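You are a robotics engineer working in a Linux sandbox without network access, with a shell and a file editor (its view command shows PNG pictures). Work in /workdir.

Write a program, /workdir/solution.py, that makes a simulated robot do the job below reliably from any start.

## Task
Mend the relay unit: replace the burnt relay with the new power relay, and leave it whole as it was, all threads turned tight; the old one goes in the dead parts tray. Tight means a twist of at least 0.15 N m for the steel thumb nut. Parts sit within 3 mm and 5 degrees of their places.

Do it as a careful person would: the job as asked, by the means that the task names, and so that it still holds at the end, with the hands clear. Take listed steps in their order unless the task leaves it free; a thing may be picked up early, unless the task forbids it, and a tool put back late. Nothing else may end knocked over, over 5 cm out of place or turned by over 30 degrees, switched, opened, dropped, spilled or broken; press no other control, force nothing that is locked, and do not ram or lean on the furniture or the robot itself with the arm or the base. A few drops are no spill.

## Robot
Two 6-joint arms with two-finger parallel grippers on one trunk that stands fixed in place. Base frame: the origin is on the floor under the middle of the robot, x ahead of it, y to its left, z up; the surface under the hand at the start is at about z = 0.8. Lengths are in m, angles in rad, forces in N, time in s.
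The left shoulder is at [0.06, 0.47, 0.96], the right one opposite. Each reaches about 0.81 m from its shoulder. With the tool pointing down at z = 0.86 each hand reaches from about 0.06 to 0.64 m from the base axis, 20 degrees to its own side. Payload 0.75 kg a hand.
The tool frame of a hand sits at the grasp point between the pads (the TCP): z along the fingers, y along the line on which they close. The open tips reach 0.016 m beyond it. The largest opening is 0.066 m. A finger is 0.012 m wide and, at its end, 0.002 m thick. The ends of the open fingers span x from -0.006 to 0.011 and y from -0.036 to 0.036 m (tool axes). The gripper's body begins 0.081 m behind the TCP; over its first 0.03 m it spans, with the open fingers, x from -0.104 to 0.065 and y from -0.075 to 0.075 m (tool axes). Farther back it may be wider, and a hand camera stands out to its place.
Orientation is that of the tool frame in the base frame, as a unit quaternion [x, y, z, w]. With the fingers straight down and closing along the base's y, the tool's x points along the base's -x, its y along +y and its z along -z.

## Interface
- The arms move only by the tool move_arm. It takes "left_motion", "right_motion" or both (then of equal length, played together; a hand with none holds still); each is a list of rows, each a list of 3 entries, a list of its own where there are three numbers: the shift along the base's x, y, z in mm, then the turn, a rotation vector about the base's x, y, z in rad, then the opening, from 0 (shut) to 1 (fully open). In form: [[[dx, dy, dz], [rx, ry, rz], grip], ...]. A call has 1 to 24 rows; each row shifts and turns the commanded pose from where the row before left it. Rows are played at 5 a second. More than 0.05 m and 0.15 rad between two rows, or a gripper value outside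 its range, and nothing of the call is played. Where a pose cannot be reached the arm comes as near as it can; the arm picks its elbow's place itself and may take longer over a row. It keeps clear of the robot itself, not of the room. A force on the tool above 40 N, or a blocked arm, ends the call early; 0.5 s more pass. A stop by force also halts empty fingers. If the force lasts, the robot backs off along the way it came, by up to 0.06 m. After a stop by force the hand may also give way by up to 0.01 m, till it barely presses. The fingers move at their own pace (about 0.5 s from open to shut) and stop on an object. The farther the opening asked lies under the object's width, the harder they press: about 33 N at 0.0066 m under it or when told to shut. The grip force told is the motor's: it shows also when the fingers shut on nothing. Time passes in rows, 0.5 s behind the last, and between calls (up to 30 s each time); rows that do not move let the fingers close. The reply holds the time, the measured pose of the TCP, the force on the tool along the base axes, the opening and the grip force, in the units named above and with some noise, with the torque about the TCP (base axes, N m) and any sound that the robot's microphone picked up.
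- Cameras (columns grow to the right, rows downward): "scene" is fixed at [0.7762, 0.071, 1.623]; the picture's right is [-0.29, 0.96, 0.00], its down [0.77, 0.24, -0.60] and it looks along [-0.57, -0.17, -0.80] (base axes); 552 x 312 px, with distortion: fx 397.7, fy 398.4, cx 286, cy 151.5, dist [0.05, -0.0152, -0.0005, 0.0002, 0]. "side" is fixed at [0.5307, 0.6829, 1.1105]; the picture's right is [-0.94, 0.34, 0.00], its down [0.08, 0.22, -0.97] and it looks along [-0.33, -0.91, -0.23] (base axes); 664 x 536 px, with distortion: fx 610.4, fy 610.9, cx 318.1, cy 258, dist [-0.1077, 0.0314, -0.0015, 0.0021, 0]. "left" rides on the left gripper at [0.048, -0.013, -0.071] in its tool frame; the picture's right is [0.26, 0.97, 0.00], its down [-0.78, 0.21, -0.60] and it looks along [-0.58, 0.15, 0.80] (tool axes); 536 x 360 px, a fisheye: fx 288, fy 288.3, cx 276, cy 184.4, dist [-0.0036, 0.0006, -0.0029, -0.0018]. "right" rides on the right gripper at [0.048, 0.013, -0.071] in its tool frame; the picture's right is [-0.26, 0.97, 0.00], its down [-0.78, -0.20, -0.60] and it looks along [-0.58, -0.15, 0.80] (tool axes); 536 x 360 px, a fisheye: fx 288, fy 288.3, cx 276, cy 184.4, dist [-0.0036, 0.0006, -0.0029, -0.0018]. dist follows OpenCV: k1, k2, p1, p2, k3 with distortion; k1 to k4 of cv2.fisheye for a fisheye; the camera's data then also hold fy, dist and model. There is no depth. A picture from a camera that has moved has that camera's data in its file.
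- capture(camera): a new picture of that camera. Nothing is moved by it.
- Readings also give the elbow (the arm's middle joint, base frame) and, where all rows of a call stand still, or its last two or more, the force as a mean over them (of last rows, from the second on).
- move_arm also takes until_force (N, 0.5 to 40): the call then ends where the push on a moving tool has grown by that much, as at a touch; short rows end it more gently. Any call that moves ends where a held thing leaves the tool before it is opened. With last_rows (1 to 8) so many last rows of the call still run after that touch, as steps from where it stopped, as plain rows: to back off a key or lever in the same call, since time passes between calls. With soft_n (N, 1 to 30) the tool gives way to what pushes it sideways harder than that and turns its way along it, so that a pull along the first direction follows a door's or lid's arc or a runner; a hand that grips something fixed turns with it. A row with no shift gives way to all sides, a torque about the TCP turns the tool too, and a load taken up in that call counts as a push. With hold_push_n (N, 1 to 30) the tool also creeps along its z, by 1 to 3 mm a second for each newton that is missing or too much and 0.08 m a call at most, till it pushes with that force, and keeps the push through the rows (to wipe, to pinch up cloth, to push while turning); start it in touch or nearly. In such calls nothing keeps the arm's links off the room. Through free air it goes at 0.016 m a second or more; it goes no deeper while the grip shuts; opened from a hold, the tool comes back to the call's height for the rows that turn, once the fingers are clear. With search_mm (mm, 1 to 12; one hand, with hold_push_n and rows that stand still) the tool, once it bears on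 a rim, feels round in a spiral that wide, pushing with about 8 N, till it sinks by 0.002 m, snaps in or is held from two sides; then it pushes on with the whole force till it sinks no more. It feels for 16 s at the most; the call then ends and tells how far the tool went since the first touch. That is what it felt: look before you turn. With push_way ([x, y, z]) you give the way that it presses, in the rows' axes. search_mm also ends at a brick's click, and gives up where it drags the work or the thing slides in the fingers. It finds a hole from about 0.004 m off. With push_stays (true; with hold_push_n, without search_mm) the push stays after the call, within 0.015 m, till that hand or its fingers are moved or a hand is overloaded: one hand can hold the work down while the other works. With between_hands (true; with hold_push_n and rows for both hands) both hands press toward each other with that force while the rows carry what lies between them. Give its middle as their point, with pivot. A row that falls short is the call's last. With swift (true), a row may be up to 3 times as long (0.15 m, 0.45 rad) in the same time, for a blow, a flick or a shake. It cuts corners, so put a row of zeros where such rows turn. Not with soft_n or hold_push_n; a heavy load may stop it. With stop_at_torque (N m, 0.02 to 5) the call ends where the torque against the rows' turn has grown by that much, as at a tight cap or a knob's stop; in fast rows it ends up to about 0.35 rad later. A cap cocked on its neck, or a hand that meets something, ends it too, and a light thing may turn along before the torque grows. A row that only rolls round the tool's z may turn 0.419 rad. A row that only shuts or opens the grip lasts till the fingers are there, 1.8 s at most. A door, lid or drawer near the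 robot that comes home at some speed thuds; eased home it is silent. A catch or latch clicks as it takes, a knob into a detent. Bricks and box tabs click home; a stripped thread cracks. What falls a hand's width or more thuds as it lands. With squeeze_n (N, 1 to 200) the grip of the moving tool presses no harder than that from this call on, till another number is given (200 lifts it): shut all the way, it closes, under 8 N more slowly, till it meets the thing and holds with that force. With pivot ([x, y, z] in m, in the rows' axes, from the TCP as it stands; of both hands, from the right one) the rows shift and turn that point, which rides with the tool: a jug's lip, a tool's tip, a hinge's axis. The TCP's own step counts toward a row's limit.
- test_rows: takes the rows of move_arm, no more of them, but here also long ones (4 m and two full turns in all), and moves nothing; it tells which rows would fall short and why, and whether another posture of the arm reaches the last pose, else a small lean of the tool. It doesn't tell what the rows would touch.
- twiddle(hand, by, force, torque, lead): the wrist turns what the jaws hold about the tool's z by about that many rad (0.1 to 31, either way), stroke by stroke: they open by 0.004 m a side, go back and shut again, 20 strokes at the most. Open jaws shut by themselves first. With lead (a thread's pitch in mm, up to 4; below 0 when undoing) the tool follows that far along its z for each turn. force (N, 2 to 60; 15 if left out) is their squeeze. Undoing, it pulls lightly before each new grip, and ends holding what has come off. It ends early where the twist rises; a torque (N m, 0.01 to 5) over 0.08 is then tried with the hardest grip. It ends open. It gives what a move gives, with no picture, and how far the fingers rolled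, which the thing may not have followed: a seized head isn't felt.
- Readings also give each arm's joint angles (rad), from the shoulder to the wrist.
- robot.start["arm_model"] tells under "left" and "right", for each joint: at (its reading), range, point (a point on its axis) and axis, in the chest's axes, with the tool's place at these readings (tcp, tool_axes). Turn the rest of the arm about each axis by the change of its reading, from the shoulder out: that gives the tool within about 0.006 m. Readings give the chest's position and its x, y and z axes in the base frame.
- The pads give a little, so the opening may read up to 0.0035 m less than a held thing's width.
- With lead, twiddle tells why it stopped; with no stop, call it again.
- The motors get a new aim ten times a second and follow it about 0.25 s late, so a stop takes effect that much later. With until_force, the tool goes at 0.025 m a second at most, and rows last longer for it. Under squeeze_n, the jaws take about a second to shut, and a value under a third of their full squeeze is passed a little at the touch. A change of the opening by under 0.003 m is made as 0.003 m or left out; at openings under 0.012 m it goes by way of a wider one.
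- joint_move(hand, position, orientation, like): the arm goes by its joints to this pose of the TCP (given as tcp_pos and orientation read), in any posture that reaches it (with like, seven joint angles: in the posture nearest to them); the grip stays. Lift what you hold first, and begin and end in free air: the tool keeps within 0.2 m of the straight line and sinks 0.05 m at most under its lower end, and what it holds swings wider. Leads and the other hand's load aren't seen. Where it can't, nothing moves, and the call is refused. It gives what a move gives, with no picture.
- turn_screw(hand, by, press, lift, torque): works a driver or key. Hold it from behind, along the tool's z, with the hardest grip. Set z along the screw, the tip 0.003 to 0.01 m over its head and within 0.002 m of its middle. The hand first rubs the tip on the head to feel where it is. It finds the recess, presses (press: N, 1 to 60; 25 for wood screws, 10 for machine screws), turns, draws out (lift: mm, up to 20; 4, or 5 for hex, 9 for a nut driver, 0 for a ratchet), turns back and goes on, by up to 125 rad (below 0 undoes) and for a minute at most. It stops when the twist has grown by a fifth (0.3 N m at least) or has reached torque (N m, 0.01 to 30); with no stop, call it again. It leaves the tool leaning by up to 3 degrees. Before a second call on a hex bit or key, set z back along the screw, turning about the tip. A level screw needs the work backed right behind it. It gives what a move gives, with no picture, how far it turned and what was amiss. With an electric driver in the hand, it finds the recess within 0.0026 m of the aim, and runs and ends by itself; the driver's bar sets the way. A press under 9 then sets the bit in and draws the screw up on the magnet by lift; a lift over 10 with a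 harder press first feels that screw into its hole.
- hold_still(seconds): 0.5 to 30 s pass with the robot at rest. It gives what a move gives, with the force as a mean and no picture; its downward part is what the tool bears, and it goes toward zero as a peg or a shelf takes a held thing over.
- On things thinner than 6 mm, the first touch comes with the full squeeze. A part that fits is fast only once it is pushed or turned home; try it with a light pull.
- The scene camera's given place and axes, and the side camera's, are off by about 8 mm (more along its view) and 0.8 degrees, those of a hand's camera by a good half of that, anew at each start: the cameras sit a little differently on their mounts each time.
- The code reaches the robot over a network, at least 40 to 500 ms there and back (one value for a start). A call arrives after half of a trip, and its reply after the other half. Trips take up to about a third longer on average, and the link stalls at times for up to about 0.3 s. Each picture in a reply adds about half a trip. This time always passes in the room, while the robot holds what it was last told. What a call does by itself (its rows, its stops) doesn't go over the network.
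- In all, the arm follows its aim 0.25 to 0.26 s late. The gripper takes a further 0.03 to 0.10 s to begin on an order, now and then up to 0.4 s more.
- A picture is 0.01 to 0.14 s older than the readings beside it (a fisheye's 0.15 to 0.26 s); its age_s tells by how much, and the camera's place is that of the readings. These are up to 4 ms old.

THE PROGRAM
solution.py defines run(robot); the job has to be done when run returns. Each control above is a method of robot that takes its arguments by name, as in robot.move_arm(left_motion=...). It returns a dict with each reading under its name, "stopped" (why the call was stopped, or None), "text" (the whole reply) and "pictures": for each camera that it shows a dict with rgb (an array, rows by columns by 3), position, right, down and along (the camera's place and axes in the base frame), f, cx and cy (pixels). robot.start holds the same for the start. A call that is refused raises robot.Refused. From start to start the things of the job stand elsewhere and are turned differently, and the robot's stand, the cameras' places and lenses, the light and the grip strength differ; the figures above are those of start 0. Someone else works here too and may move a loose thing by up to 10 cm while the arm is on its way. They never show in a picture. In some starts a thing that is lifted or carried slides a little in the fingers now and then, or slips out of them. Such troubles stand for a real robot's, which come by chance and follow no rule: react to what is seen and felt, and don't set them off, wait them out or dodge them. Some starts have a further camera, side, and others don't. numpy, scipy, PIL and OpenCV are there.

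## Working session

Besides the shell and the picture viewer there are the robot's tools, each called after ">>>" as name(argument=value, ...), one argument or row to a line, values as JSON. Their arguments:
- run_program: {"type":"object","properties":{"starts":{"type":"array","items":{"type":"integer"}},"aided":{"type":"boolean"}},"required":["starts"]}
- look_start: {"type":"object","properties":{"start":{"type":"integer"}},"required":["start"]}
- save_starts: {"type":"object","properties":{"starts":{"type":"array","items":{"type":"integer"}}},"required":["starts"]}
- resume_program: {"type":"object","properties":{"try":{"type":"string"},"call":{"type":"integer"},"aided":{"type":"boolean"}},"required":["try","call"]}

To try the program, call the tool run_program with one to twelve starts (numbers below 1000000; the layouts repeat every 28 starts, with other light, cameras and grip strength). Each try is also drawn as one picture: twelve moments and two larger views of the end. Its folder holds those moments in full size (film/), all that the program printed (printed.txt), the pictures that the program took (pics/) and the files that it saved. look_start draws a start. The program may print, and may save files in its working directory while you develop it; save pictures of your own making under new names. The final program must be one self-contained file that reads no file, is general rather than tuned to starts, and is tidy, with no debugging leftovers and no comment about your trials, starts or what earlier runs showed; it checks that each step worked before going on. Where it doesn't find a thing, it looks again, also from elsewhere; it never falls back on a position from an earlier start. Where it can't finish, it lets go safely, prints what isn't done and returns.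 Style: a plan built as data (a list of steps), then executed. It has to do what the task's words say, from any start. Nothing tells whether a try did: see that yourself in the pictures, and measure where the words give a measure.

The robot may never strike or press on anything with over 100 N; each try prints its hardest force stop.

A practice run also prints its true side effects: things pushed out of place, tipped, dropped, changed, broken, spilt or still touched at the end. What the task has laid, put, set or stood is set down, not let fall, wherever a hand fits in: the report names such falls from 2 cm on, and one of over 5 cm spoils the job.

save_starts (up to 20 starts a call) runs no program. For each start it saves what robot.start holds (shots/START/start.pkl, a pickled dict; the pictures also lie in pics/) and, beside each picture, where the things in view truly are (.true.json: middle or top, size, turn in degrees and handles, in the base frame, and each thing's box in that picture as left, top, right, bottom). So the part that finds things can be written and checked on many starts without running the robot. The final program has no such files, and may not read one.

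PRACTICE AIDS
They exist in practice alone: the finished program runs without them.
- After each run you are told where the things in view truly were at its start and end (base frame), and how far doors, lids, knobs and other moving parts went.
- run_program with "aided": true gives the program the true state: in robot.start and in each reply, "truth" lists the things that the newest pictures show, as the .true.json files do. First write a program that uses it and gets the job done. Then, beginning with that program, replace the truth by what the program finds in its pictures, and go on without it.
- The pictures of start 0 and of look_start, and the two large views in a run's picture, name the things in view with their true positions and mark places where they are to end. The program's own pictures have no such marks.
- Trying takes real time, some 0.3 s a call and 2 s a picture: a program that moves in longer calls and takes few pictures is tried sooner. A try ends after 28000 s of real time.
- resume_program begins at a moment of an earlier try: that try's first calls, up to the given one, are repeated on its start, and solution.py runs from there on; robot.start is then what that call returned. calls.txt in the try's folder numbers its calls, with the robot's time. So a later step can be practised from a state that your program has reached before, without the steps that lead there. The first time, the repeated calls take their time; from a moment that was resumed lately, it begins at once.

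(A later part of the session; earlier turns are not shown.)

>>> run_program(
  starts=[212,213,214,215,216,217,218,219,220,221,222,223],
  aided=false,
)

```text
start 212: the program ran to its end; ended at 1643 s after 1081 calls; force stops 0; side effects: none; picture: runs/059_start212/film.png
truly, at the start (base frame, m): relay unit middle [0.323, -0.084, 0.849], turned -117.0 degrees; unit cover middle [0.323, -0.084, 0.864], turned -117.0 degrees; power relay middle [0.39, -0.262, 0.833], turned -99.0 degrees; steel thumb nut middle [0.366, -0.028, 0.892], turned -117.0 degrees; steel thumb nut middle [0.302, -0.152, 0.892], turned -117.0 degrees; dead parts tray top [0.4, 0.149, 0.804], turned -166.0 degrees; dead parts tray middle [0.4, 0.149, 0.812], turned -166.0 degrees; jumper board middle [0.567, 0.067, 0.811], turned -73.0 degrees; edge connector adapter middle [0.55, 0.001, 0.804], turned -95.0 degrees; 20-pin memory chip marked 006 middle [0.554, -0.05, 0.805], turned -102.0 degrees; 20-pin memory chip marked 005 middle [0.564, -0.051, 0.805], turned -112.0 degrees; clear relay middle [0.598, -0.008, 0.812], turned -83.0 degrees; relay holder middle [0.388, -0.262, 0.814], turned -99.0 degrees; 16-pin memory chip middle [0.578, -0.054, 0.805], turned -98.0 degrees; printer port bracket middle [0.627, 0.078, 0.813], turned -82.0 degrees; slot cover middle [0.597, -0.078, 0.805], turned -59.0 degrees
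truly, at the end (base frame, m): relay unit middle [0.317, -0.088, 0.849], turned -115.0 degrees; unit cover middle [0.317, -0.088, 0.864], turned -115.0 degrees; power relay middle [0.292, -0.076, 0.855], turned -115.0 degrees; power relay middle [0.271, -0.12, 0.855], turned -115.0 degrees; steel thumb nut middle [0.358, -0.03, 0.892], turned -118.0 degrees; steel thumb nut middle [0.298, -0.157, 0.892], turned -119.0 degrees; burnt relay middle [0.399, 0.153, 0.816], turned -134.0 degrees; dead parts tray top [0.4, 0.149, 0.804], turned -166.0 degrees; chip tester test key middle [0.568, 0.462, 0.84], slid to -0.0 (shut 0.0, open 0.002); spare memory chip middle [0.55, 0.582, 0.806], turned -98.0 degrees; chip tray middle [0.55, 0.61, 0.805], turned -90.0 degrees; aa battery middle [0.56, -0.555, 0.807], turned 0.0 degrees; cell contact slider middle [0.55, -0.409, 0.839], slid to 0.0 (shut 0.0, open 0.007); aa battery middle [0.56, -0.527, 0.807], turned 0.0 degrees; aa battery middle [0.56, -0.583, 0.807], turned 0.0 degrees; chip tester power switch middle [0.567, 0.394, 0.845], slid to 0.0 (shut 0.0, open 0.012)
truly, parts that move: cell contact slider slides from 0 (shut) to 7 (open) mm: 0 at the start, 0 to 0 on the way, 0 at the end; chip tester test key slides from 0 (shut) to 2 (open) mm: -0 at the start, -0 to -0 on the way, -0 at the end; cell tester load key slides from 0 (shut) to 2 (open) mm: -0 at the start, -0 to -0 on the way, -0 at the end; chip tester power switch slides from 0 (shut) to 12 (open) mm: 0 at the start, 0 to 0 on the way, 0 at the end; test socket lid turns from 0 (shut) to 105 (open) degrees: -0 at the start, -0 to -0 on the way, -0 at the end; sprung cell contact slides from 0 (shut) to 4 (open) mm: -0 at the start, -0 to -0 on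 the way, -0 at the end
Could not take off the cover: the cover slipped out of the right hand.
Could not plug in the new relay: the new relay is not home.
The relay unit is mended.

start 213: the program ran to its end; ended at 1492 s after 1150 calls; force stops 0; side effects: none; picture: runs/059_start213/film.png
truly, at the start (base frame, m): relay unit middle [0.428, -0.031, 0.849], turned -57.0 degrees; unit cover middle [0.428, -0.031, 0.864], turned -57.0 degrees; power relay middle [0.491, -0.249, 0.82], turned -45.0 degrees; steel thumb nut middle [0.4, 0.034, 0.892], turned -57.0 degrees; steel thumb nut middle [0.476, -0.083, 0.892], turned -57.0 degrees; dead parts tray top [0.411, 0.266, 0.804], turned -79.0 degrees; dead parts tray middle [0.411, 0.266, 0.812], turned -79.0 degrees; relay holder middle [0.496, -0.202, 0.814], turned -87.0 degrees; jumper board middle [0.617, 0.117, 0.811], turned -73.0 degrees; edge connector adapter middle [0.6, 0.051, 0.804], turned -95.0 degrees; 20-pin memory chip marked 006 middle [0.604, 0.0, 0.805], turned -102.0 degrees; 20-pin memory chip marked 005 middle [0.614, -0.001, 0.805], turned -112.0 degrees; clear relay middle [0.648, 0.042, 0.812], turned -83.0 degrees
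truly, at the end (base frame, m): relay unit middle [0.423, -0.036, 0.849], turned -57.0 degrees; unit cover middle [0.424, -0.036, 0.864], turned -57.0 degrees; power relay middle [0.399, -0.052, 0.855], turned -57.0 degrees; steel thumb nut middle [0.396, 0.029, 0.892], turned -57.0 degrees; steel thumb nut middle [0.471, -0.089, 0.892], turned -50.0 degrees; burnt relay middle [0.407, 0.268, 0.816], turned -122.0 degrees; dead parts tray top [0.411, 0.266, 0.804], turned -79.0 degrees; dead parts tray middle [0.411, 0.266, 0.812], turned -79.0 degrees; aa battery middle [0.61, -0.533, 0.807], turned 0.0 degrees; aa battery middle [0.61, -0.505, 0.807], turned 0.0 degrees; aa battery middle [0.61, -0.477, 0.807], turned 0.0 degrees; chip tray middle [0.6, 0.66, 0.805], turned -90.0 degrees; cell tester load key middle [0.618, -0.409, 0.828], slid to -0.0 (shut 0.0, open 0.002); cell contact slider middle [0.6, -0.359, 0.839], slid to 0.0 (shut 0.0, open 0.007); test socket lid middle [0.663, 0.506, 0.853], turned to -0.0 degrees (shut 0.0, open 105.0); chip tester middle [0.645, 0.47, 0.828], turned -90.0 degrees
truly, parts that move: cell tester load key slides from 0 (shut) to 2 (open) mm: -0 at the start, -0 to -0 on the way, -0 at the end; cell contact slider slides from 0 (shut) to 7 (open) mm: 0 at the start, 0 to 0 on the way, 0 at the end; test socket lid turns from 0 (shut) to 105 (open) degrees: -0 at the start, -0 to -0 on the way, -0 at the end; sprung cell contact slides from 0 (shut) to 4 (open) mm: -0 at the start, -0 to -0 on the way, -0 at the end; chip tester test key slides from 0 (shut) to 2 (open) mm: -0 at the start, -0 to -0 on the way, -0 at the end; chip tester power switch slides from 0 (shut) to 12 (open) mm: 0 at the start, 0 to 0 on the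 way, 0 at the end
The relay unit is mended.

start 214: the program ran to its end; ended at 1466 s after 1026 calls; force stops 0; side effects: none; picture: runs/059_start214/film.png
truly, at the start (base frame, m): relay unit middle [0.35, -0.126, 0.849], turned -67.0 degrees; unit cover middle [0.35, -0.126, 0.864], turned -67.0 degrees; power relay middle [0.394, -0.386, 0.816], turned -143.0 degrees; steel thumb nut middle [0.334, -0.057, 0.892], turned -67.0 degrees; steel thumb nut middle [0.388, -0.186, 0.892], turned -67.0 degrees; dead parts tray top [0.393, 0.063, 0.804], turned -93.0 degrees; dead parts tray middle [0.393, 0.063, 0.812], turned -93.0 degrees; relay holder middle [0.373, -0.331, 0.814], turned -55.0 degrees; jumper board middle [0.567, -0.033, 0.811], turned -73.0 degrees; edge connector adapter middle [0.55, -0.098, 0.804], turned -95.0 degrees; 20-pin memory chip marked 006 middle [0.554, -0.149, 0.805], turned -102.0 degrees; clear relay middle [0.598, -0.108, 0.812], turned -83.0 degrees; 20-pin memory chip marked 005 middle [0.564, -0.15, 0.805], turned -112.0 degrees; printer port bracket middle [0.627, -0.022, 0.813], turned -82.0 degrees; tin signal modulator middle [0.578, -0.243, 0.813], turned -98.0 degrees; 16-pin memory chip middle [0.578, -0.154, 0.805], turned -98.0 degrees
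truly, at the end (base frame, m): relay unit middle [0.346, -0.129, 0.849], turned -66.0 degrees; unit cover middle [0.347, -0.128, 0.864], turned -66.0 degrees; power relay middle [0.321, -0.14, 0.855], turned -66.0 degrees; steel thumb nut middle [0.329, -0.06, 0.892], turned -51.0 degrees; steel thumb nut middle [0.386, -0.188, 0.892], turned -60.0 degrees; burnt relay middle [0.388, 0.067, 0.816], turned -141.0 degrees; dead parts tray top [0.393, 0.063, 0.804], turned -93.0 degrees; cell contact slider middle [0.55, -0.509, 0.839], slid to 0.0 (shut 0.0, open 0.007); relay holder middle [0.373, -0.331, 0.814], turned -55.0 degrees; cell tester load key middle [0.568, -0.559, 0.828], slid to -0.0 (shut 0.0, open 0.002); chip tray middle [0.55, 0.51, 0.805], turned -90.0 degrees; aa battery middle [0.56, -0.627, 0.807], turned 0.0 degrees; cell tester middle [0.58, -0.535, 0.821], turned -90.0 degrees; aa battery middle [0.56, -0.655, 0.807], turned 0.0 degrees; aa battery middle [0.56, -0.683, 0.807], turned 0.0 degrees; chip tester test key middle [0.568, 0.362, 0.84], slid to -0.0 (shut 0.0, open 0.002)
truly, parts that move: cell contact slider slides from 0 (shut) to 7 (open) mm: 0 at the start, 0 to 0 on the way, 0 at the end; cell tester load key slides from 0 (shut) to 2 (open) mm: -0 at the start, -0 to -0 on the way, -0 at the end; test socket lid turns from 0 (shut) to 105 (open) degrees: -0 at the start, -0 to -0 on the way, -0 at the end; chip tester power switch slides from 0 (shut) to 12 (open) mm: 0 at the start, 0 to 0 on the way, 0 at the end; chip tester test key slides from 0 (shut) to 2 (open) mm: -0 at the start, -0 to -0 on the way, -0 at the end; sprung cell contact slides from 0 (shut) to 4 (open) mm: -0 at the start, -0 to -0 on the way, -0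 at the end
The relay unit is mended.

start 215: the program ran to its end; ended at 1689 s after 1285 calls; force stops 0; side effects: none; picture: runs/059_start215/film.png
truly, at the start (base frame, m): relay unit middle [0.456, -0.109, 0.849], turned -123.0 degrees; unit cover middle [0.456, -0.109, 0.864], turned -123.0 degrees; power relay middle [0.478, -0.334, 0.82], turned -108.0 degrees; steel thumb nut middle [0.504, -0.057, 0.892], turned -123.0 degrees; steel thumb nut middle [0.427, -0.174, 0.892], turned -123.0 degrees; dead parts tray top [0.499, 0.154, 0.804], turned -96.0 degrees; dead parts tray middle [0.499, 0.154, 0.812], turned -96.0 degrees; jumper board middle [0.667, 0.017, 0.811], turned -73.0 degrees; edge connector adapter middle [0.65, -0.049, 0.804], turned -95.0 degrees; 20-pin memory chip marked 006 middle [0.654, -0.1, 0.805], turned -102.0 degrees; 20-pin memory chip marked 005 middle [0.664, -0.101, 0.805], turned -112.0 degrees; clear relay middle [0.698, -0.058, 0.812], turned -83.0 degrees; 16-pin memory chip middle [0.678, -0.104, 0.805], turned -98.0 degrees; relay holder middle [0.53, -0.337, 0.814], turned -115.0 degrees; printer port bracket middle [0.727, 0.028, 0.813], turned -82.0 degrees
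truly, at the end (base frame, m): relay unit middle [0.453, -0.109, 0.849], turned -122.0 degrees; unit cover middle [0.453, -0.11, 0.864], turned -122.0 degrees; power relay middle [0.429, -0.095, 0.855], turned -122.0 degrees; power relay middle [0.403, -0.135, 0.855], turned -122.0 degrees; steel thumb nut middle [0.5, -0.057, 0.892], turned 101.0 degrees; steel thumb nut middle [0.426, -0.175, 0.892], turned -120.0 degrees; burnt relay middle [0.496, 0.157, 0.816], turned -125.0 degrees; dead parts tray top [0.499, 0.154, 0.804], turned -96.0 degrees; relay holder middle [0.53, -0.337, 0.814], turned -115.0 degrees; cell contact slider middle [0.65, -0.459, 0.839], slid to 0.0 (shut 0.0, open 0.007); spare memory chip middle [0.624, 0.532, 0.806], turned -90.0 degrees; cell tester load key middle [0.668, -0.509, 0.828], slid to -0.0 (shut 0.0, open 0.002); aa battery middle [0.66, -0.577, 0.807], turned 0.0 degrees; aa battery middle [0.66, -0.605, 0.807], turned 0.0 degrees; spare memory chip middle [0.65, 0.532, 0.806], turned -98.0 degrees; chip tray middle [0.65, 0.56, 0.805], turned -90.0 degrees
truly, parts that move: cell contact slider slides from 0 (shut) to 7 (open) mm: 0 at the start, 0 to 0 on the way, 0 at the end; cell tester load key slides from 0 (shut) to 2 (open) mm: -0 at the start, -0 to -0 on the way, -0 at the end; chip tester test key slides from 0 (shut) to 2 (open) mm: -0 at the start, -0 to -0 on the way, -0 at the end; chip tester power switch slides from 0 (shut) to 12 (open) mm: 0 at the start, 0 to 0 on the way, 0 at the end; test socket lid turns from 0 (shut) to 105 (open) degrees: -0 at the start, -0 to -0 on the way, -0 at the end; sprung cell contact slides from 0 (shut) to 4 (open) mm: -0 at the start, -0 to -0 on the way, -0 at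 the end
Could not put the left nut on: the thumb nut slipped out of the right hand.
The relay unit is mended.

start 216: the program ran to its end; ended at 1442 s after 1089 calls; force stops 0; side effects: none; picture: runs/059_start216/film.png
truly, at the start (base frame, m): relay unit middle [0.377, -0.08, 0.849], turned -117.0 degrees; unit cover middle [0.377, -0.08, 0.864], turned -117.0 degrees; power relay middle [0.442, -0.296, 0.822], turned -106.0 degrees; steel thumb nut middle [0.42, -0.024, 0.892], turned -117.0 degrees; steel thumb nut middle [0.356, -0.148, 0.892], turned -117.0 degrees; dead parts tray top [0.416, 0.135, 0.804], turned -76.0 degrees; dead parts tray middle [0.416, 0.135, 0.812], turned -76.0 degrees; relay holder middle [0.444, -0.263, 0.814], turned -70.0 degrees; 20-pin memory chip marked 006 middle [0.554, -0.1, 0.805], turned -102.0 degrees; jumper board middle [0.567, 0.017, 0.811], turned -73.0 degrees; tin signal modulator middle [0.578, -0.193, 0.813], turned -98.0 degrees; 20-pin memory chip marked 005 middle [0.564, -0.101, 0.805], turned -112.0 degrees; edge connector adapter middle [0.55, -0.049, 0.804], turned -95.0 degrees; red wire middle [0.581, -0.217, 0.803]; 16-pin memory chip middle [0.578, -0.104, 0.805], turned -98.0 degrees; orange wire middle [0.589, -0.216, 0.805]
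truly, at the end (base frame, m): relay unit middle [0.374, -0.081, 0.849], turned -116.0 degrees; unit cover middle [0.375, -0.081, 0.864], turned -116.0 degrees; power relay middle [0.349, -0.069, 0.855], turned -116.0 degrees; power relay middle [0.328, -0.112, 0.855], turned -116.0 degrees; steel thumb nut middle [0.415, -0.024, 0.892], turned 179.0 degrees; steel thumb nut middle [0.355, -0.15, 0.892], turned -127.0 degrees; burnt relay middle [0.412, 0.138, 0.816], turned -134.0 degrees; dead parts tray top [0.416, 0.135, 0.804], turned -76.0 degrees; cell contact slider middle [0.55, -0.459, 0.839], slid to 0.0 (shut 0.0, open 0.007); spare memory chip middle [0.524, 0.532, 0.806], turned -90.0 degrees; cell tester load key middle [0.568, -0.509, 0.828], slid to -0.0 (shut 0.0, open 0.002); spare memory chip middle [0.55, 0.532, 0.806], turned -98.0 degrees; aa battery middle [0.56, -0.577, 0.807], turned 0.0 degrees; chip tray middle [0.55, 0.56, 0.805], turned -90.0 degrees; aa battery middle [0.56, -0.605, 0.807], turned 0.0 degrees; aa battery middle [0.56, -0.633, 0.807], turned 0.0 degrees
truly, parts that move: cell contact slider slides from 0 (shut) to 7 (open) mm: 0 at the start, 0 to 0 on the way, 0 at the end; cell tester load key slides from 0 (shut) to 2 (open) mm: -0 at the start, -0 to -0 on the way, -0 at the end; chip tester test key slides from 0 (shut) to 2 (open) mm: -0 at the start, -0 to -0 on the way, -0 at the end; chip tester power switch slides from 0 (shut) to 12 (open) mm: 0 at the start, 0 to 0 on the way, 0 at the end; test socket lid turns from 0 (shut) to 105 (open) degrees: -0 at the start, -0 to -0 on the way, -0 at the end; sprung cell contact slides from 0 (shut) to 4 (open) mm: -0 at the start, -0 to -0 on the way, -0 at the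 end
The relay unit is mended.

start 217: the program ran to its end; ended at 2031 s after 1275 calls; force stops 0; side effects: none; picture: runs/059_start217/film.png
truly, at the start (base frame, m): relay unit middle [0.438, -0.073, 0.849], turned -102.0 degrees; unit cover middle [0.438, -0.073, 0.864], turned -102.0 degrees; power relay middle [0.46, -0.309, 0.815], turned 18.0 degrees; steel thumb nut middle [0.464, -0.007, 0.892], turned -102.0 degrees; steel thumb nut middle [0.435, -0.144, 0.892], turned -102.0 degrees; dead parts tray top [0.45, 0.164, 0.804], turned -69.0 degrees; relay holder middle [0.408, -0.26, 0.814], turned -75.0 degrees; dead parts tray middle [0.45, 0.164, 0.812], turned -69.0 degrees; tin signal modulator middle [0.628, -0.143, 0.813], turned -98.0 degrees; red wire middle [0.631, -0.167, 0.803]; orange wire middle [0.639, -0.166, 0.805]; blue wire middle [0.64, -0.181, 0.804]; 20-pin memory chip marked 006 middle [0.604, -0.05, 0.805], turned -102.0 degrees; black wire middle [0.65, -0.172, 0.807]; black wire middle [0.652, -0.184, 0.808]; cell contact slider middle [0.6, -0.409, 0.839], slid to 0.0 (shut 0.0, open 0.007)
truly, at the end (base frame, m): relay unit middle [0.424, -0.074, 0.849], turned -100.0 degrees; unit cover middle [0.424, -0.074, 0.864], turned -100.0 degrees; power relay middle [0.396, -0.069, 0.855], turned -100.0 degrees; power relay middle [0.388, -0.117, 0.855], turned -100.0 degrees; steel thumb nut middle [0.448, -0.007, 0.892], turned -62.0 degrees; steel thumb nut middle [0.423, -0.145, 0.892], turned -95.0 degrees; burnt relay middle [0.445, 0.166, 0.816], turned -128.0 degrees; dead parts tray top [0.45, 0.164, 0.804], turned -69.0 degrees; spare memory chip middle [0.574, 0.582, 0.806],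 turned -90.0 degrees; spare memory chip middle [0.6, 0.582, 0.806], turned -98.0 degrees; chip tester test key middle [0.618, 0.462, 0.84], slid to -0.0 (shut 0.0, open 0.002); chip tray middle [0.6, 0.61, 0.805], turned -90.0 degrees; cell contact slider middle [0.6, -0.409, 0.839], slid to 0.0 (shut 0.0, open 0.007); aa battery middle [0.61, -0.555, 0.807], turned 0.0 degrees; aa battery middle [0.61, -0.527, 0.807], turned 0.0 degrees; aa battery middle [0.61, -0.583, 0.807], turned 0.0 degrees
truly, parts that move: cell contact slider slides from 0 (shut) to 7 (open) mm: 0 at the start, 0 to 0 on the way, 0 at the end; cell tester load key slides from 0 (shut) to 2 (open) mm: -0 at the start, -0 to -0 on the way, -0 at the end; chip tester test key slides from 0 (shut) to 2 (open) mm: -0 at the start, -0 to -0 on the way, -0 at the end; chip tester power switch slides from 0 (shut) to 12 (open) mm: 0 at the start, 0 to 0 on the way, 0 at the end; test socket lid turns from 0 (shut) to 105 (open) degrees: -0 at the start, -0 to -0 on the way, -0 at the end; sprung cell contact slides from 0 (shut) to 4 (open) mm: -0 at the start, -0 to -0 on the way, -0 at the end
Could not put the left nut on: the thumb nut slipped out of the right hand.
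The relay unit is mended.

start 218: the program ran to its end; ended at 1604 s after 1102 calls; force stops 0; side effects: none; picture: runs/059_start218/film.png
truly, at the start (base frame, m): relay unit middle [0.447, -0.069, 0.849], turned -76.0 degrees; unit cover middle [0.447, -0.069, 0.864], turned -76.0 degrees; power relay middle [0.485, -0.31, 0.822], turned 98.0 degrees; steel thumb nut middle [0.442, 0.002, 0.892], turned -76.0 degrees; steel thumb nut middle [0.475, -0.134, 0.892], turned -76.0 degrees; dead parts tray top [0.46, 0.137, 0.804], turned -79.0 degrees; dead parts tray middle [0.46, 0.137, 0.812], turned -79.0 degrees; relay holder middle [0.504, -0.344, 0.814], turned -123.0 degrees
truly, at the end (base frame, m): relay unit middle [0.443, -0.071, 0.849], turned -76.0 degrees; unit cover middle [0.443, -0.071, 0.864], turned -75.0 degrees; power relay middle [0.416, -0.078, 0.855], turned -76.0 degrees; steel thumb nut middle [0.437, 0.0, 0.892], turned -5.0 degrees; steel thumb nut middle [0.472, -0.136, 0.892], turned -61.0 degrees; burnt relay middle [0.457, 0.14, 0.816], turned -131.0 degrees; dead parts tray top [0.46, 0.137, 0.804], turned -79.0 degrees; relay holder middle [0.504, -0.344, 0.814], turned -123.0 degrees; spare memory chip middle [0.624, 0.532, 0.806], turned -90.0 degrees; cell contact slider middle [0.65, -0.459, 0.839], slid to 0.0 (shut 0.0, open 0.007); chip tray middle [0.65, 0.56, 0.805], turned -90.0 degrees; aa battery middle [0.66, -0.633, 0.807], turned 0.0 degrees; chip tester test key middle [0.668, 0.412, 0.84], slid to -0.0 (shut 0.0, open 0.002)
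truly, parts that move: cell contact slider slides from 0 (shut) to 7 (open) mm: 0 at the start, 0 to 0 on the way, 0 at the end; chip tester test key slides from 0 (shut) to 2 (open) mm: -0 at the start, -0 to -0 on the way, -0 at the end; cell tester load key slides from 0 (shut) to 2 (open) mm: -0 at the start, -0 to -0 on the way, -0 at the end; chip tester power switch slides from 0 (shut) to 12 (open) mm: 0 at the start, 0 to 0 on the way, 0 at the end; test socket lid turns from 0 (shut) to 105 (open) degrees: -0 at the start, -0 to -0 on the way, -0 at the end; sprung cell contact slides from 0 (shut) to 4 (open) mm: -0 at the start, -0 to -0 on the way, -0 at the end
The relay unit is mended.

start 219: the program ran to its end; ended at 1491 s after 1029 calls; force stops 0; side effects: none; picture: runs/059_start219/film.png
truly, at the start (base frame, m): relay unit middle [0.319, -0.086, 0.849], turned -80.0 degrees; unit cover middle [0.319, -0.086, 0.864], turned -80.0 degrees; power relay middle [0.383, -0.287, 0.816], turned 83.0 degrees; steel thumb nut middle [0.319, -0.015, 0.892], turned -80.0 degrees; steel thumb nut middle [0.343, -0.153, 0.892], turned -80.0 degrees; dead parts tray top [0.355, 0.205, 0.804], turned -82.0 degrees; dead parts tray middle [0.355, 0.205, 0.812], turned -82.0 degrees; jumper board middle [0.567, 0.067, 0.811], turned -73.0 degrees; edge connector adapter middle [0.55, 0.001, 0.804], turned -95.0 degrees; 20-pin memory chip marked 006 middle [0.554, -0.05, 0.805], turned -102.0 degrees; 20-pin memory chip marked 005 middle [0.564, -0.051, 0.805], turned -112.0 degrees; clear relay middle [0.598, -0.008, 0.812], turned -83.0 degrees; 16-pin memory chip middle [0.578, -0.054, 0.805], turned -98.0 degrees; printer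 port bracket middle [0.627, 0.078, 0.813], turned -82.0 degrees; slot cover middle [0.597, -0.078, 0.805], turned -59.0 degrees; relay holder middle [0.441, -0.261, 0.814], turned -90.0 degrees
truly, at the end (base frame, m): relay unit middle [0.311, -0.089, 0.849], turned -77.0 degrees; unit cover middle [0.312, -0.089, 0.864], turned -77.0 degrees; power relay middle [0.284, -0.095, 0.855], turned -77.0 degrees; steel thumb nut middle [0.307, -0.018, 0.892], turned -71.0 degrees; steel thumb nut middle [0.339, -0.154, 0.892], turned -63.0 degrees; burnt relay middle [0.352, 0.209, 0.816], turned -135.0 degrees; dead parts tray top [0.355, 0.205, 0.804], turned -82.0 degrees; spare memory chip middle [0.524, 0.582, 0.806], turned -90.0 degrees; chip tester test key middle [0.568, 0.462, 0.84], slid to -0.0 (shut 0.0, open 0.002); spare memory chip middle [0.55, 0.582, 0.806], turned -98.0 degrees; chip tray middle [0.55, 0.61, 0.805], turned -90.0 degrees; spare memory chip middle [0.576, 0.582, 0.806], turned -82.0 degrees; chip tester power switch middle [0.567, 0.394, 0.845], slid to 0.0 (shut 0.0, open 0.012); aa battery middle [0.56, -0.555, 0.807], turned 0.0 degrees; aa battery middle [0.56, -0.527, 0.807], turned 0.0 degrees; cell contact slider middle [0.55, -0.409, 0.839], slid to 0.0 (shut 0.0, open 0.007)
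truly, parts that move: cell contact slider slides from 0 (shut) to 7 (open) mm: 0 at the start, 0 to 0 on the way, 0 at the end; sprung cell contact slides from 0 (shut) to 4 (open) mm: -0 at the start, -0 to -0 on the way, -0 at the end; test socket lid turns from 0 (shut) to 105 (open) degrees: -0 at the start, -0 to -0 on the way, -0 at the end; cell tester load key slides from 0 (shut) to 2 (open) mm: -0 at the start, -0 to -0 on the way, -0 at the end; chip tester test key slides from 0 (shut) to 2 (open) mm: -0 at the start, -0 to -0 on the way, -0 at the end; chip tester power switch slides from 0 (shut) to 12 (open) mm: 0 at the start, 0 to 0 on the way, 0 at the end
The relay unit is mended.

start 220: the program ran to its end; ended at 1976 s after 1141 calls; force stops 0; side effects: none; picture: runs/059_start220/film.png
truly, at the start (base frame, m): relay unit middle [0.344, -0.065, 0.849], turned -116.0 degrees; unit cover middle [0.344, -0.065, 0.864], turned -116.0 degrees; power relay middle [0.425, -0.235, 0.822], turned 101.0 degrees; steel thumb nut middle [0.385, -0.007, 0.892], turned -116.0 degrees; steel thumb nut middle [0.325, -0.133, 0.892], turned -116.0 degrees; dead parts tray top [0.364, 0.13, 0.804], turned -10.0 degrees; dead parts tray middle [0.364, 0.13, 0.812], turned -10.0 degrees; relay holder middle [0.437, -0.273, 0.814], turned -82.0 degrees; cell contact slider middle [0.55, -0.409, 0.839], slid to 0.0 (shut 0.0, open 0.007); jumper board middle [0.567, 0.067, 0.811], turned -73.0 degrees; red wire middle [0.581, -0.167, 0.803]; blue wire middle [0.59, -0.181, 0.804]; tin signal modulator middle [0.578, -0.143, 0.813], turned -98.0 degrees; orange wire middle [0.589, -0.166, 0.805]; black wire middle [0.602, -0.184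, 0.808]; black wire middle [0.6, -0.172, 0.807]
truly, at the end (base frame, m): relay unit middle [0.337, -0.071, 0.849], turned -112.0 degrees; unit cover middle [0.337, -0.071, 0.864], turned -112.0 degrees; power relay middle [0.311, -0.06, 0.855], turned -112.0 degrees; steel thumb nut middle [0.374, -0.011, 0.892], turned -107.0 degrees; steel thumb nut middle [0.321, -0.14, 0.892], turned -108.0 degrees; burnt relay middle [0.36, 0.132, 0.816], turned -139.0 degrees; dead parts tray top [0.364, 0.13, 0.804], turned -10.0 degrees; chip tester test key middle [0.568, 0.462, 0.84], slid to -0.0 (shut 0.0, open 0.002); cell contact slider middle [0.55, -0.409, 0.839], slid to 0.0 (shut 0.0, open 0.007); chip tray middle [0.55, 0.61, 0.805], turned -90.0 degrees; aa battery middle [0.56, -0.555, 0.807], turned 0.0 degrees; aa battery middle [0.56, -0.527, 0.807], turned 0.0 degrees; aa battery middle [0.56, -0.583, 0.807], turned 0.0 degrees; cell tester load key middle [0.568, -0.459, 0.828], slid to -0.0 (shut 0.0, open 0.002); chip tester power switch middle [0.567, 0.394, 0.845], slid to 0.0 (shut 0.0, open 0.012); test socket lid middle [0.613, 0.456, 0.853], turned to -0.0 degrees (shut 0.0, open 105.0)
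truly, parts that move: cell contact slider slides from 0 (shut) to 7 (open) mm: 0 at the start, 0 to 0 on the way, 0 at the end; cell tester load key slides from 0 (shut) to 2 (open) mm: -0 at the start, -0 to -0 on the way, -0 at the end; test socket lid turns from 0 (shut) to 105 (open) degrees: -0 at the start, -0 to -0 on the way, -0 at the end; chip tester power switch slides from 0 (shut) to 12 (open) mm: 0 at the start, 0 to 0 on the way, 0 at the end; chip tester test key slides from 0 (shut) to 2 (open) mm: -0 at the start, -0 to -0 on the way, -0 at the end
Could not take off the cover: the cover slipped out of the right hand.
Could not plug in the new relay: the new relay is not home.
The relay unit is mended.

start 221: the program ran to its end; ended at 1744 s after 1303 calls; force stops 0; side effects: none; picture: runs/059_start221/film.png
truly, at the start (base frame, m): relay unit middle [0.463, -0.056, 0.849], turned -61.0 degrees; unit cover middle [0.463, -0.056, 0.864], turned -61.0 degrees; power relay middle [0.526, -0.293, 0.822], turned 52.0 degrees; steel thumb nut middle [0.439, 0.011, 0.892], turned -61.0 degrees; steel thumb nut middle [0.507, -0.112, 0.892], turned -61.0 degrees; dead parts tray top [0.54, 0.215, 0.804], turned -97.0 degrees; dead parts tray middle [0.54, 0.215, 0.812], turned -97.0 degrees; relay holder middle [0.538, -0.253, 0.814], turned -63.0 degrees; jumper board middle [0.667, 0.067, 0.811], turned -73.0 degrees; edge connector adapter middle [0.65, 0.001, 0.804], turned -95.0 degrees
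truly, at the end (base frame, m): relay unit middle [0.454, -0.065, 0.849], turned -63.0 degrees; unit cover middle [0.454, -0.065, 0.864], turned -63.0 degrees; power relay middle [0.429, -0.078, 0.855], turned -63.0 degrees; steel thumb nut middle [0.434, 0.003, 0.892], turned 18.0 degrees; steel thumb nut middle [0.496, -0.122, 0.892], turned -43.0 degrees; burnt relay middle [0.541, 0.216, 0.816], turned -119.0 degrees; dead parts tray top [0.54, 0.215, 0.804], turned -97.0 degrees; chip tester test key middle [0.668, 0.462, 0.84], slid to -0.0 (shut 0.0, open 0.002); chip tray middle [0.65, 0.61, 0.805], turned -90.0 degrees; chip tester power switch middle [0.667, 0.394, 0.845], slid to 0.0 (shut 0.0, open 0.012); aa battery middle [0.66, -0.555, 0.807], turned 0.0 degrees; aa battery middle [0.66, -0.583, 0.807], turned 0.0 degrees; cell contact slider middle [0.65, -0.409, 0.839], slid to 0.0 (shut 0.0, open 0.007); aa battery middle [0.66, -0.527, 0.807], turned 0.0 degrees; test socket lid middle [0.713, 0.456, 0.853], turned to -0.0 degrees (shut 0.0, open 105.0)
truly, parts that move: cell contact slider slides from 0 (shut) to 7 (open) mm: 0 at the start, 0 to 0 on the way, 0 at the end; cell tester load key slides from 0 (shut) to 2 (open) mm: -0 at the start, -0 to -0 on the way, -0 at the end; chip tester test key slides from 0 (shut) to 2 (open) mm: -0 at the start, -0 to -0 on the way, -0 at the end; chip tester power switch slides from 0 (shut) to 12 (open) mm: 0 at the start, 0 to 0 on the way, 0 at the end; test socket lid turns from 0 (shut) to 105 (open) degrees: -0 at the start, -0 to -0 on the way, -0 at the end; sprung cell contact slides from 0 (shut) to 4 (open) mm: -0 at the start, -0 to -0 on the way, -0 at the end
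The relay unit is mended.

start 222: the program ran to its end; ended at 1531 s after 1038 calls; force stops 0; side effects: none; picture: runs/059_start222/film.png
truly, at the start (base frame, m): relay unit middle [0.391, -0.128, 0.849], turned -83.0 degrees; unit cover middle [0.391, -0.128, 0.864], turned -83.0 degrees; power relay middle [0.382, -0.313, 0.822], turned 121.0 degrees; steel thumb nut middle [0.395, -0.057, 0.892], turned -83.0 degrees; steel thumb nut middle [0.411, -0.196, 0.892], turned -83.0 degrees; dead parts tray top [0.434, 0.061, 0.804], turned 86.0 degrees; dead parts tray middle [0.434, 0.061, 0.812], turned 86.0 degrees; jumper board middle [0.567, 0.017, 0.811], turned -73.0 degrees; edge connector adapter middle [0.55, -0.048, 0.804], turned -95.0 degrees; 20-pin memory chip marked 006 middle [0.554, -0.099, 0.805], turned -102.0 degrees; clear relay middle [0.598, -0.058, 0.812], turned -83.0 degrees; 20-pin memory chip marked 005 middle [0.564, -0.1, 0.805], turned -112.0 degrees; printer port bracket middle [0.627, 0.028, 0.813], turned -82.0 degrees; 16-pin memory chip middle [0.578, -0.104, 0.805], turned -98.0 degrees; relay holder middle [0.416, -0.336, 0.814], turned -79.0 degrees; ribbon cable middle [0.669, 0.014, 0.818], its own corners [[0.633, 0.049, 0.807], [0.64, 0.016, 0.806], [0.742, -0.038, 0.804], [0.754, -0.006, 0.805]], 73% lying open
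truly, at the end (base frame, m): relay unit middle [0.387, -0.13, 0.849], turned -82.0 degrees; unit cover middle [0.388, -0.13, 0.864], turned -82.0 degrees; power relay middle [0.36, -0.135, 0.855], turned -82.0 degrees; power relay middle [0.366, -0.182, 0.855], turned -82.0 degrees; steel thumb nut middle [0.389, -0.059, 0.892], turned -81.0 degrees; steel thumb nut middle [0.409, -0.198, 0.892], turned -73.0 degrees; burnt relay middle [0.433, 0.067, 0.816], turned -138.0 degrees; dead parts tray top [0.434, 0.061, 0.804], turned 86.0 degrees; spare memory chip middle [0.524, 0.532, 0.806], turned -90.0 degrees; relay holder middle [0.416, -0.336, 0.814], turned -79.0 degrees; spare memory chip middle [0.55, 0.532, 0.806], turned -98.0 degrees; chip tray middle [0.55, 0.56, 0.805], turned -90.0 degrees; aa battery middle [0.56, -0.605, 0.807], turned 0.0 degrees; chip tester test key middle [0.568, 0.412, 0.84], slid to -0.0 (shut 0.0, open 0.002); aa battery middle [0.56, -0.633, 0.807], turned 0.0 degrees; spare memory chip middle [0.576, 0.532, 0.806], turned -82.0 degrees
truly, parts that move: chip tester test key slides from 0 (shut) to 2 (open) mm: -0 at the start, -0 to -0 on the way, -0 at the end; chip tester power switch slides from 0 (shut) to 12 (open) mm: 0 at the start, 0 to 0 on the way, 0 at the end; test socket lid turns from 0 (shut) to 105 (open) degrees: -0 at the start, -0 to -0 on the way, -0 at the end; cell contact slider slides from 0 (shut) to 7 (open) mm: 0 at the start, 0 to 0 on the way, 0 at the end; sprung cell contact slides from 0 (shut) to 4 (open) mm: -0 at the start, -0 to -0 on the way, -0 at the end; cell tester load key slides from 0 (shut) to 2 (open) mm: -0 at the start, -0 to -0 on the way, -0 at the end
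The relay unit is mended.

start 223: the program ran to its end; ended at 1105 s after 700 calls; force stops 0; side effects: none; picture: runs/059_start223/film.png
truly, at the start (base frame, m): relay unit middle [0.405, 0.0, 0.849], turned -108.0 degrees; unit cover middle [0.405, 0.0, 0.864], turned -108.0 degrees; power relay middle [0.38, -0.169, 0.814], turned -89.0 degrees; steel thumb nut middle [0.439, 0.063, 0.892], turned -108.0 degrees; steel thumb nut middle [0.394, -0.07, 0.892], turned -108.0 degrees; dead parts tray top [0.406, 0.22, 0.804], turned -117.0 degrees; dead parts tray middle [0.406, 0.22, 0.812], turned -117.0 degrees; relay holder middle [0.398, -0.235, 0.814], turned -95.0 degrees; jumper board middle [0.567, 0.117, 0.811], turned -73.0 degrees; edge connector adapter middle [0.55, 0.051, 0.804], turned -95.0 degrees; chip tester power switch middle [0.567, 0.444, 0.845], slid to 0.0 (shut 0.0, open 0.012); printer port bracket middle [0.627, 0.128, 0.813], turned -82.0 degrees; clear relay middle [0.598, 0.042, 0.812], turned -83.0 degrees; 20-pin memory chip marked 006 middle [0.554, 0.0, 0.805], turned -102.0 degrees; 20-pin memory chip marked 005 middle [0.564, -0.001, 0.805], turned -112.0 degrees; 16-pin memory chip middle [0.578, -0.004, 0.805], turned -98.0 degrees
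truly, at the end (base frame, m): relay unit middle [0.404, 0.0, 0.849], turned -108.0 degrees; unit cover middle [0.394, -0.787, 0.84], turned -91.0 degrees; power relay middle [0.392, 0.054, 0.855], turned -108.0 degrees; power relay middle [0.377, 0.01, 0.862], turned -108.0 degrees; power relay middle [0.362, -0.037, 0.855], turned -108.0 degrees; steel thumb nut middle [0.453, 0.397, 0.807], turned -27.0 degrees; steel thumb nut middle [0.507, -0.287, 0.807], turned -99.0 degrees; burnt relay middle [0.407, 0.225, 0.816], turned -128.0 degrees; dead parts tray top [0.406, 0.22, 0.804], turned -117.0 degrees; 20-pin memory chip marked 006 middle [0.554, 0.0, 0.805], turned -102.0 degrees; relay holder middle [0.398, -0.235, 0.814], turned -95.0 degrees; 20-pin memory chip marked 005 middle [0.564, -0.001, 0.805], turned -112.0 degrees; edge connector adapter middle [0.55, 0.051, 0.804], turned -95.0 degrees; 16-pin memory chip middle [0.578, -0.004, 0.805], turned -98.0 degrees; tin signal modulator middle [0.578, -0.093, 0.813], turned -98.0 degrees; red wire middle [0.581, -0.117, 0.803]
truly, parts that move: chip tester power switch slides from 0 (shut) to 12 (open) mm: 0 at the start, 0 to 0 on the way, 0 at the end; cell tester load key slides from 0 (shut) to 2 (open) mm: -0 at the start, -0 to -0 on the way, -0 at the end; cell contact slider slides from 0 (shut) to 7 (open) mm: 0 at the start, 0 to 0 on the way, 0 at the end; chip tester test key slides from 0 (shut) to 2 (open) mm: -0 at the start, -0 to -0 on the way, -0 at the end; test socket lid turns from 0 (shut) to 105 (open) degrees: -0 at the start, -0 to -0 on the way, -0 at the end
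Could not plug in the new relay: the new relay is not home.
Could not plug in the new relay: the right hand did not get to its place.
Could not plug in the new relay: the right arm was stopped: stopped in row 5 (right hand): the arm was blocked; the commanded pose is now the measured one.
Could not plug in the new relay: the right hand did not get to its place.
Could not plug in the new relay: the right hand did not get to its place.
Could not plug in the new relay: the right hand did not get to its place.
The right hand could not clear away: the right hand did not get to its place
Not done: plug in the new relay; put the cover on; put the right nut on; tighten the right nut; put the left nut on; tighten the left nut; take the hands away
```

View /workdir/runs/059_start223/film.png

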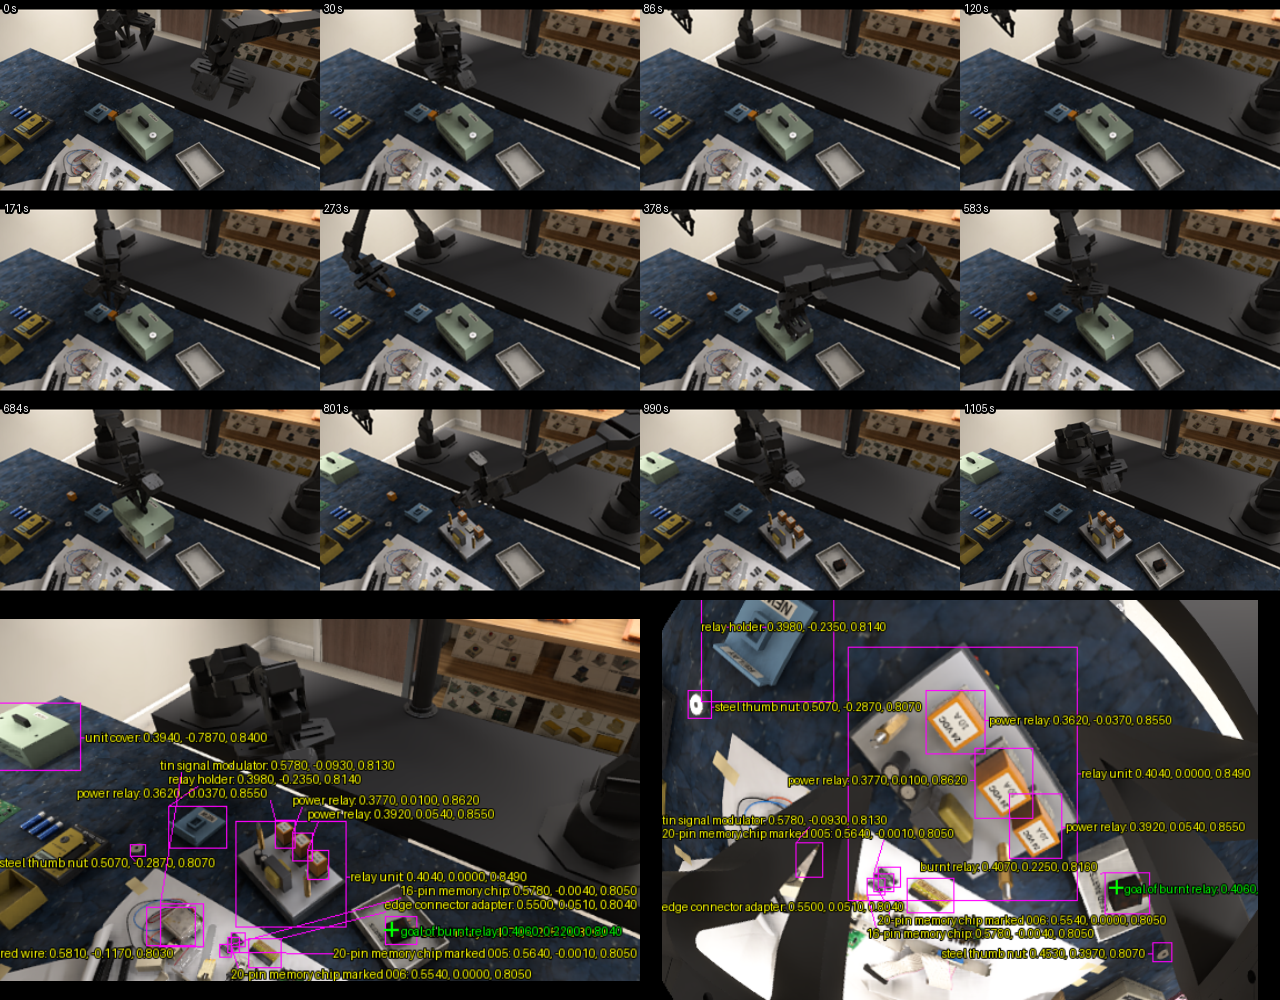

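```bash
cd /workdir && cat dev/chk.py; python3 dev/chk.py 051 | cut -c1-260; python3 dev/chk.py 053 | cut -c1-260
```

```text
import sys,glob,re
for f in sorted(glob.glob('/workdir/runs/%s_start*/log.txt'%sys.argv[1]),key=lambda f:int(f.split('start')[1].split('/')[0])):
    L=open(f).read().split('\n'); out=[f.split('/')[-2]]
    for l in L:
        m=re.match(r'  proud p\d+ new relay (\[.*?\]) (\S+) (?:T\[\S+ \S+ (\S+) y\S+ (t\d+))?',l)
        if m: out.append('R'+m.group(1)+' %s %s'%(m.group(3),m.group(4)))
    steps=re.split(r'STEP ',open(f).read())
    for s in steps:
        if s.startswith(('13','15')):
            st=re.findall(r'stroke (\S+) (\S+) (True|False) to (\S+)',s)
            out.append('|'+' '.join(('*' if b=='True' else '')+t for r,a,b,t in st if float(a)<0.6 or b=='True'))
    out.append('feel%d'%sum('feel_in' in l for l in L)); out.append('sprang%d'%sum('sprang' in l for l in L))
    print(' '.join(out))
051_start112 R[-1.5 -1.2 1.1] 855 t2 |0.50 0.50 *0.24 *0.24 0.45 0.45 |0.50 0.49 0.51 0.50 0.49 0.50 *0.18 *0.13 0.45 0.46 feel1 sprang13
051_start113 R[-1.0 -0.9 0.9] 855 t2 |0.50 0.50 *0.18 *0.15 0.46 0.46 |0.52 0.48 0.51 *0.02 *0.03 0.45 0.45 feel0 sprang6
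051_start114 R[0.5 0.3 -0.5] 855 t1 |0.50 0.51 *0.19 *0.20 0.43 0.47 |0.50 0.50 *0.08 *0.06 0.46 0.44 feel1 sprang7
051_start115 R[-0.8 -1.1 0.6] 855 t2 |0.49 0.52 0.50 *0.10 *0.08 0.44 0.47 |0.49 0.49 *0.22 *0.21 0.45 0.45 feel2 sprang4
051_start116 R[-4.1 -1.7 1.2] 856 t6 R[-1.0 -0.3 0.6] 855 t1 |0.49 0.51 *0.20 *0.26 0.46 0.44 |0.50 0.49 *0.32 *0.36 0.45 0.45 feel1 sprang9
051_start117 R[0.0 -0.6 0.1] 855 t1 |0.51 0.50 0.51 *0.22 *0.21 0.45 0.43 |0.49 0.50 *0.20 *0.30 0.45 0.44 feel1 sprang8
051_start118 R[-0.2 0.1 0.6] 855 t1 |0.50 0.51 *0.29 *0.41 0.44 0.44 |0.49 *0.45 0.50 *0.12 0.45 0.46 feel2 sprang7
051_start119 R[0.0 -0.0 0.1] 855 t0 |0.51 0.49 *0.04 *0.21 0.45 0.45 |0.49 0.49 0.52 0.50 0.50 0.50 0.50 *0.31 *0.25 0.45 0.44 feel1 sprang3
051_start120 R[-4.0 0.8 1.4] 856 t6 R[-0.1 -0.0 0.7] 855 t0 |0.51 0.49 *0.21 *0.18 0.45 0.45 |0.50 0.49 0.51 *0.22 *0.18 0.45 0.45 feel1 sprang13
051_start121 R[0.4 0.1 -0.3] 855 t0 |0.52 0.49 *0.09 *0.11 0.45 0.44 |0.51 0.51 *0.12 *0.13 0.45 0.44 feel1 sprang9
051_start122 R[-3.1 -1.1 0.1] 859 t8 R[-0.5 -0.0 1.5] 855 t1 |0.50 0.50 *0.07 0.49 *0.22 0.43 0.45 |0.50 0.50 *0.41 *0.11 0.44 0.46 feel2 sprang5
051_start123 R[0.7 -0.7 -1.9] 855 t2 |0.50 0.50 *0.06 *0.09 0.45 0.44 |0.51 0.50 *0.27 0.50 0.49 *0.45 0.45 0.43 feel1 sprang11
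053_start124 R[-0.3 -0.6 0.4] 855 t1 |0.50 0.49 *0.20 *0.34 0.43 0.46 |0.51 *0.47 0.49 *0.09 0.46 0.45 feel2 sprang11
053_start125 R[0.2 0.1 -0.3] 855 t0 |0.51 0.50 *0.06 *0.09 0.45 0.45 |0.50 0.49 0.50 *0.07 *0.04 0.44 0.45 feel2 sprang7
053_start126 R[-1.1 -0.5 0.8] 855 t1 |0.49 0.49 0.52 *0.23 *0.18 0.44 0.46 |0.49 0.51 0.51 *0.18 *0.14 0.45 0.45 feel2 sprang5
053_start127 R[-0.1 -0.3 0.2] 855 t1 |0.49 0.51 *0.15 *0.11 0.44 0.46 |0.49 0.50 *0.13 *0.24 0.45 0.45 feel1 sprang8
053_start128 R[-0.7 -0.9 0.1] 855 t1 |0.50 0.50 0.50 *0.13 0.50 *0.17 0.44 0.45 |0.49 0.51 *0.31 0.49 *0.36 0.44 0.45 feel1 sprang6
053_start129 R[-0.8 -0.5 -0.0] 855 t1 |0.50 0.50 0.50 0.50 *0.20 *0.20 0.43 0.45 |0.49 0.51 *0.32 *0.02 0.45 0.45 feel1 sprang4
053_start130 R[-0.5 -0.3 -0.1] 855 t1 |0.50 0.49 0.50 *0.26 *0.26 0.45 0.45 |0.51 0.50 *0.22 0.50 *0.33 0.45 0.46 feel2 sprang9
053_start131 R[0.0 0.7 1.1] 855 t2 |0.49 *0.43 *0.30 0.45 0.45 |0.49 0.49 0.51 0.48 0.51 0.50 0.51 0.51 0.50 *0.30 *0.30 0.45 0.45 feel1 sprang16
053_start132 R[-0.5 -0.6 0.7] 855 t1 |0.52 0.49 *0.12 *0.03 0.45 0.45 |0.51 0.50 0.49 0.51 0.49 0.50 *0.34 *0.33 0.44 0.44 feel1 sprang22
053_start133 R[-0.0 -1.0 0.1] 855 t1 |0.51 0.49 0.51 *0.04 *0.22 0.44 0.46 |*1.30 0.51 *1.29 0.52 *1.34 0.50 *0.84 0.53 0.46 0.52 0.49 0.55 0.45 0.54 0.49 *0.05 *0.11 0.45 0.45 feel2 sprang18
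053_start134 R[-0.4 -0.2 0.2] 855 t1 |0.50 0.50 *0.19 *0.18 0.45 0.45 |0.50 0.50 0.51 0.49 0.50 0.51 0.50 *0.17 *0.13 0.46 0.45 feel0 sprang5
053_start135 R[-0.6 -0.2 -0.1] 855 t1 |0.50 0.50 *0.28 *0.27 0.45 0.44 |0.50 0.51 *0.21 *0.21 0.45 0.45 feel1 sprang10
```

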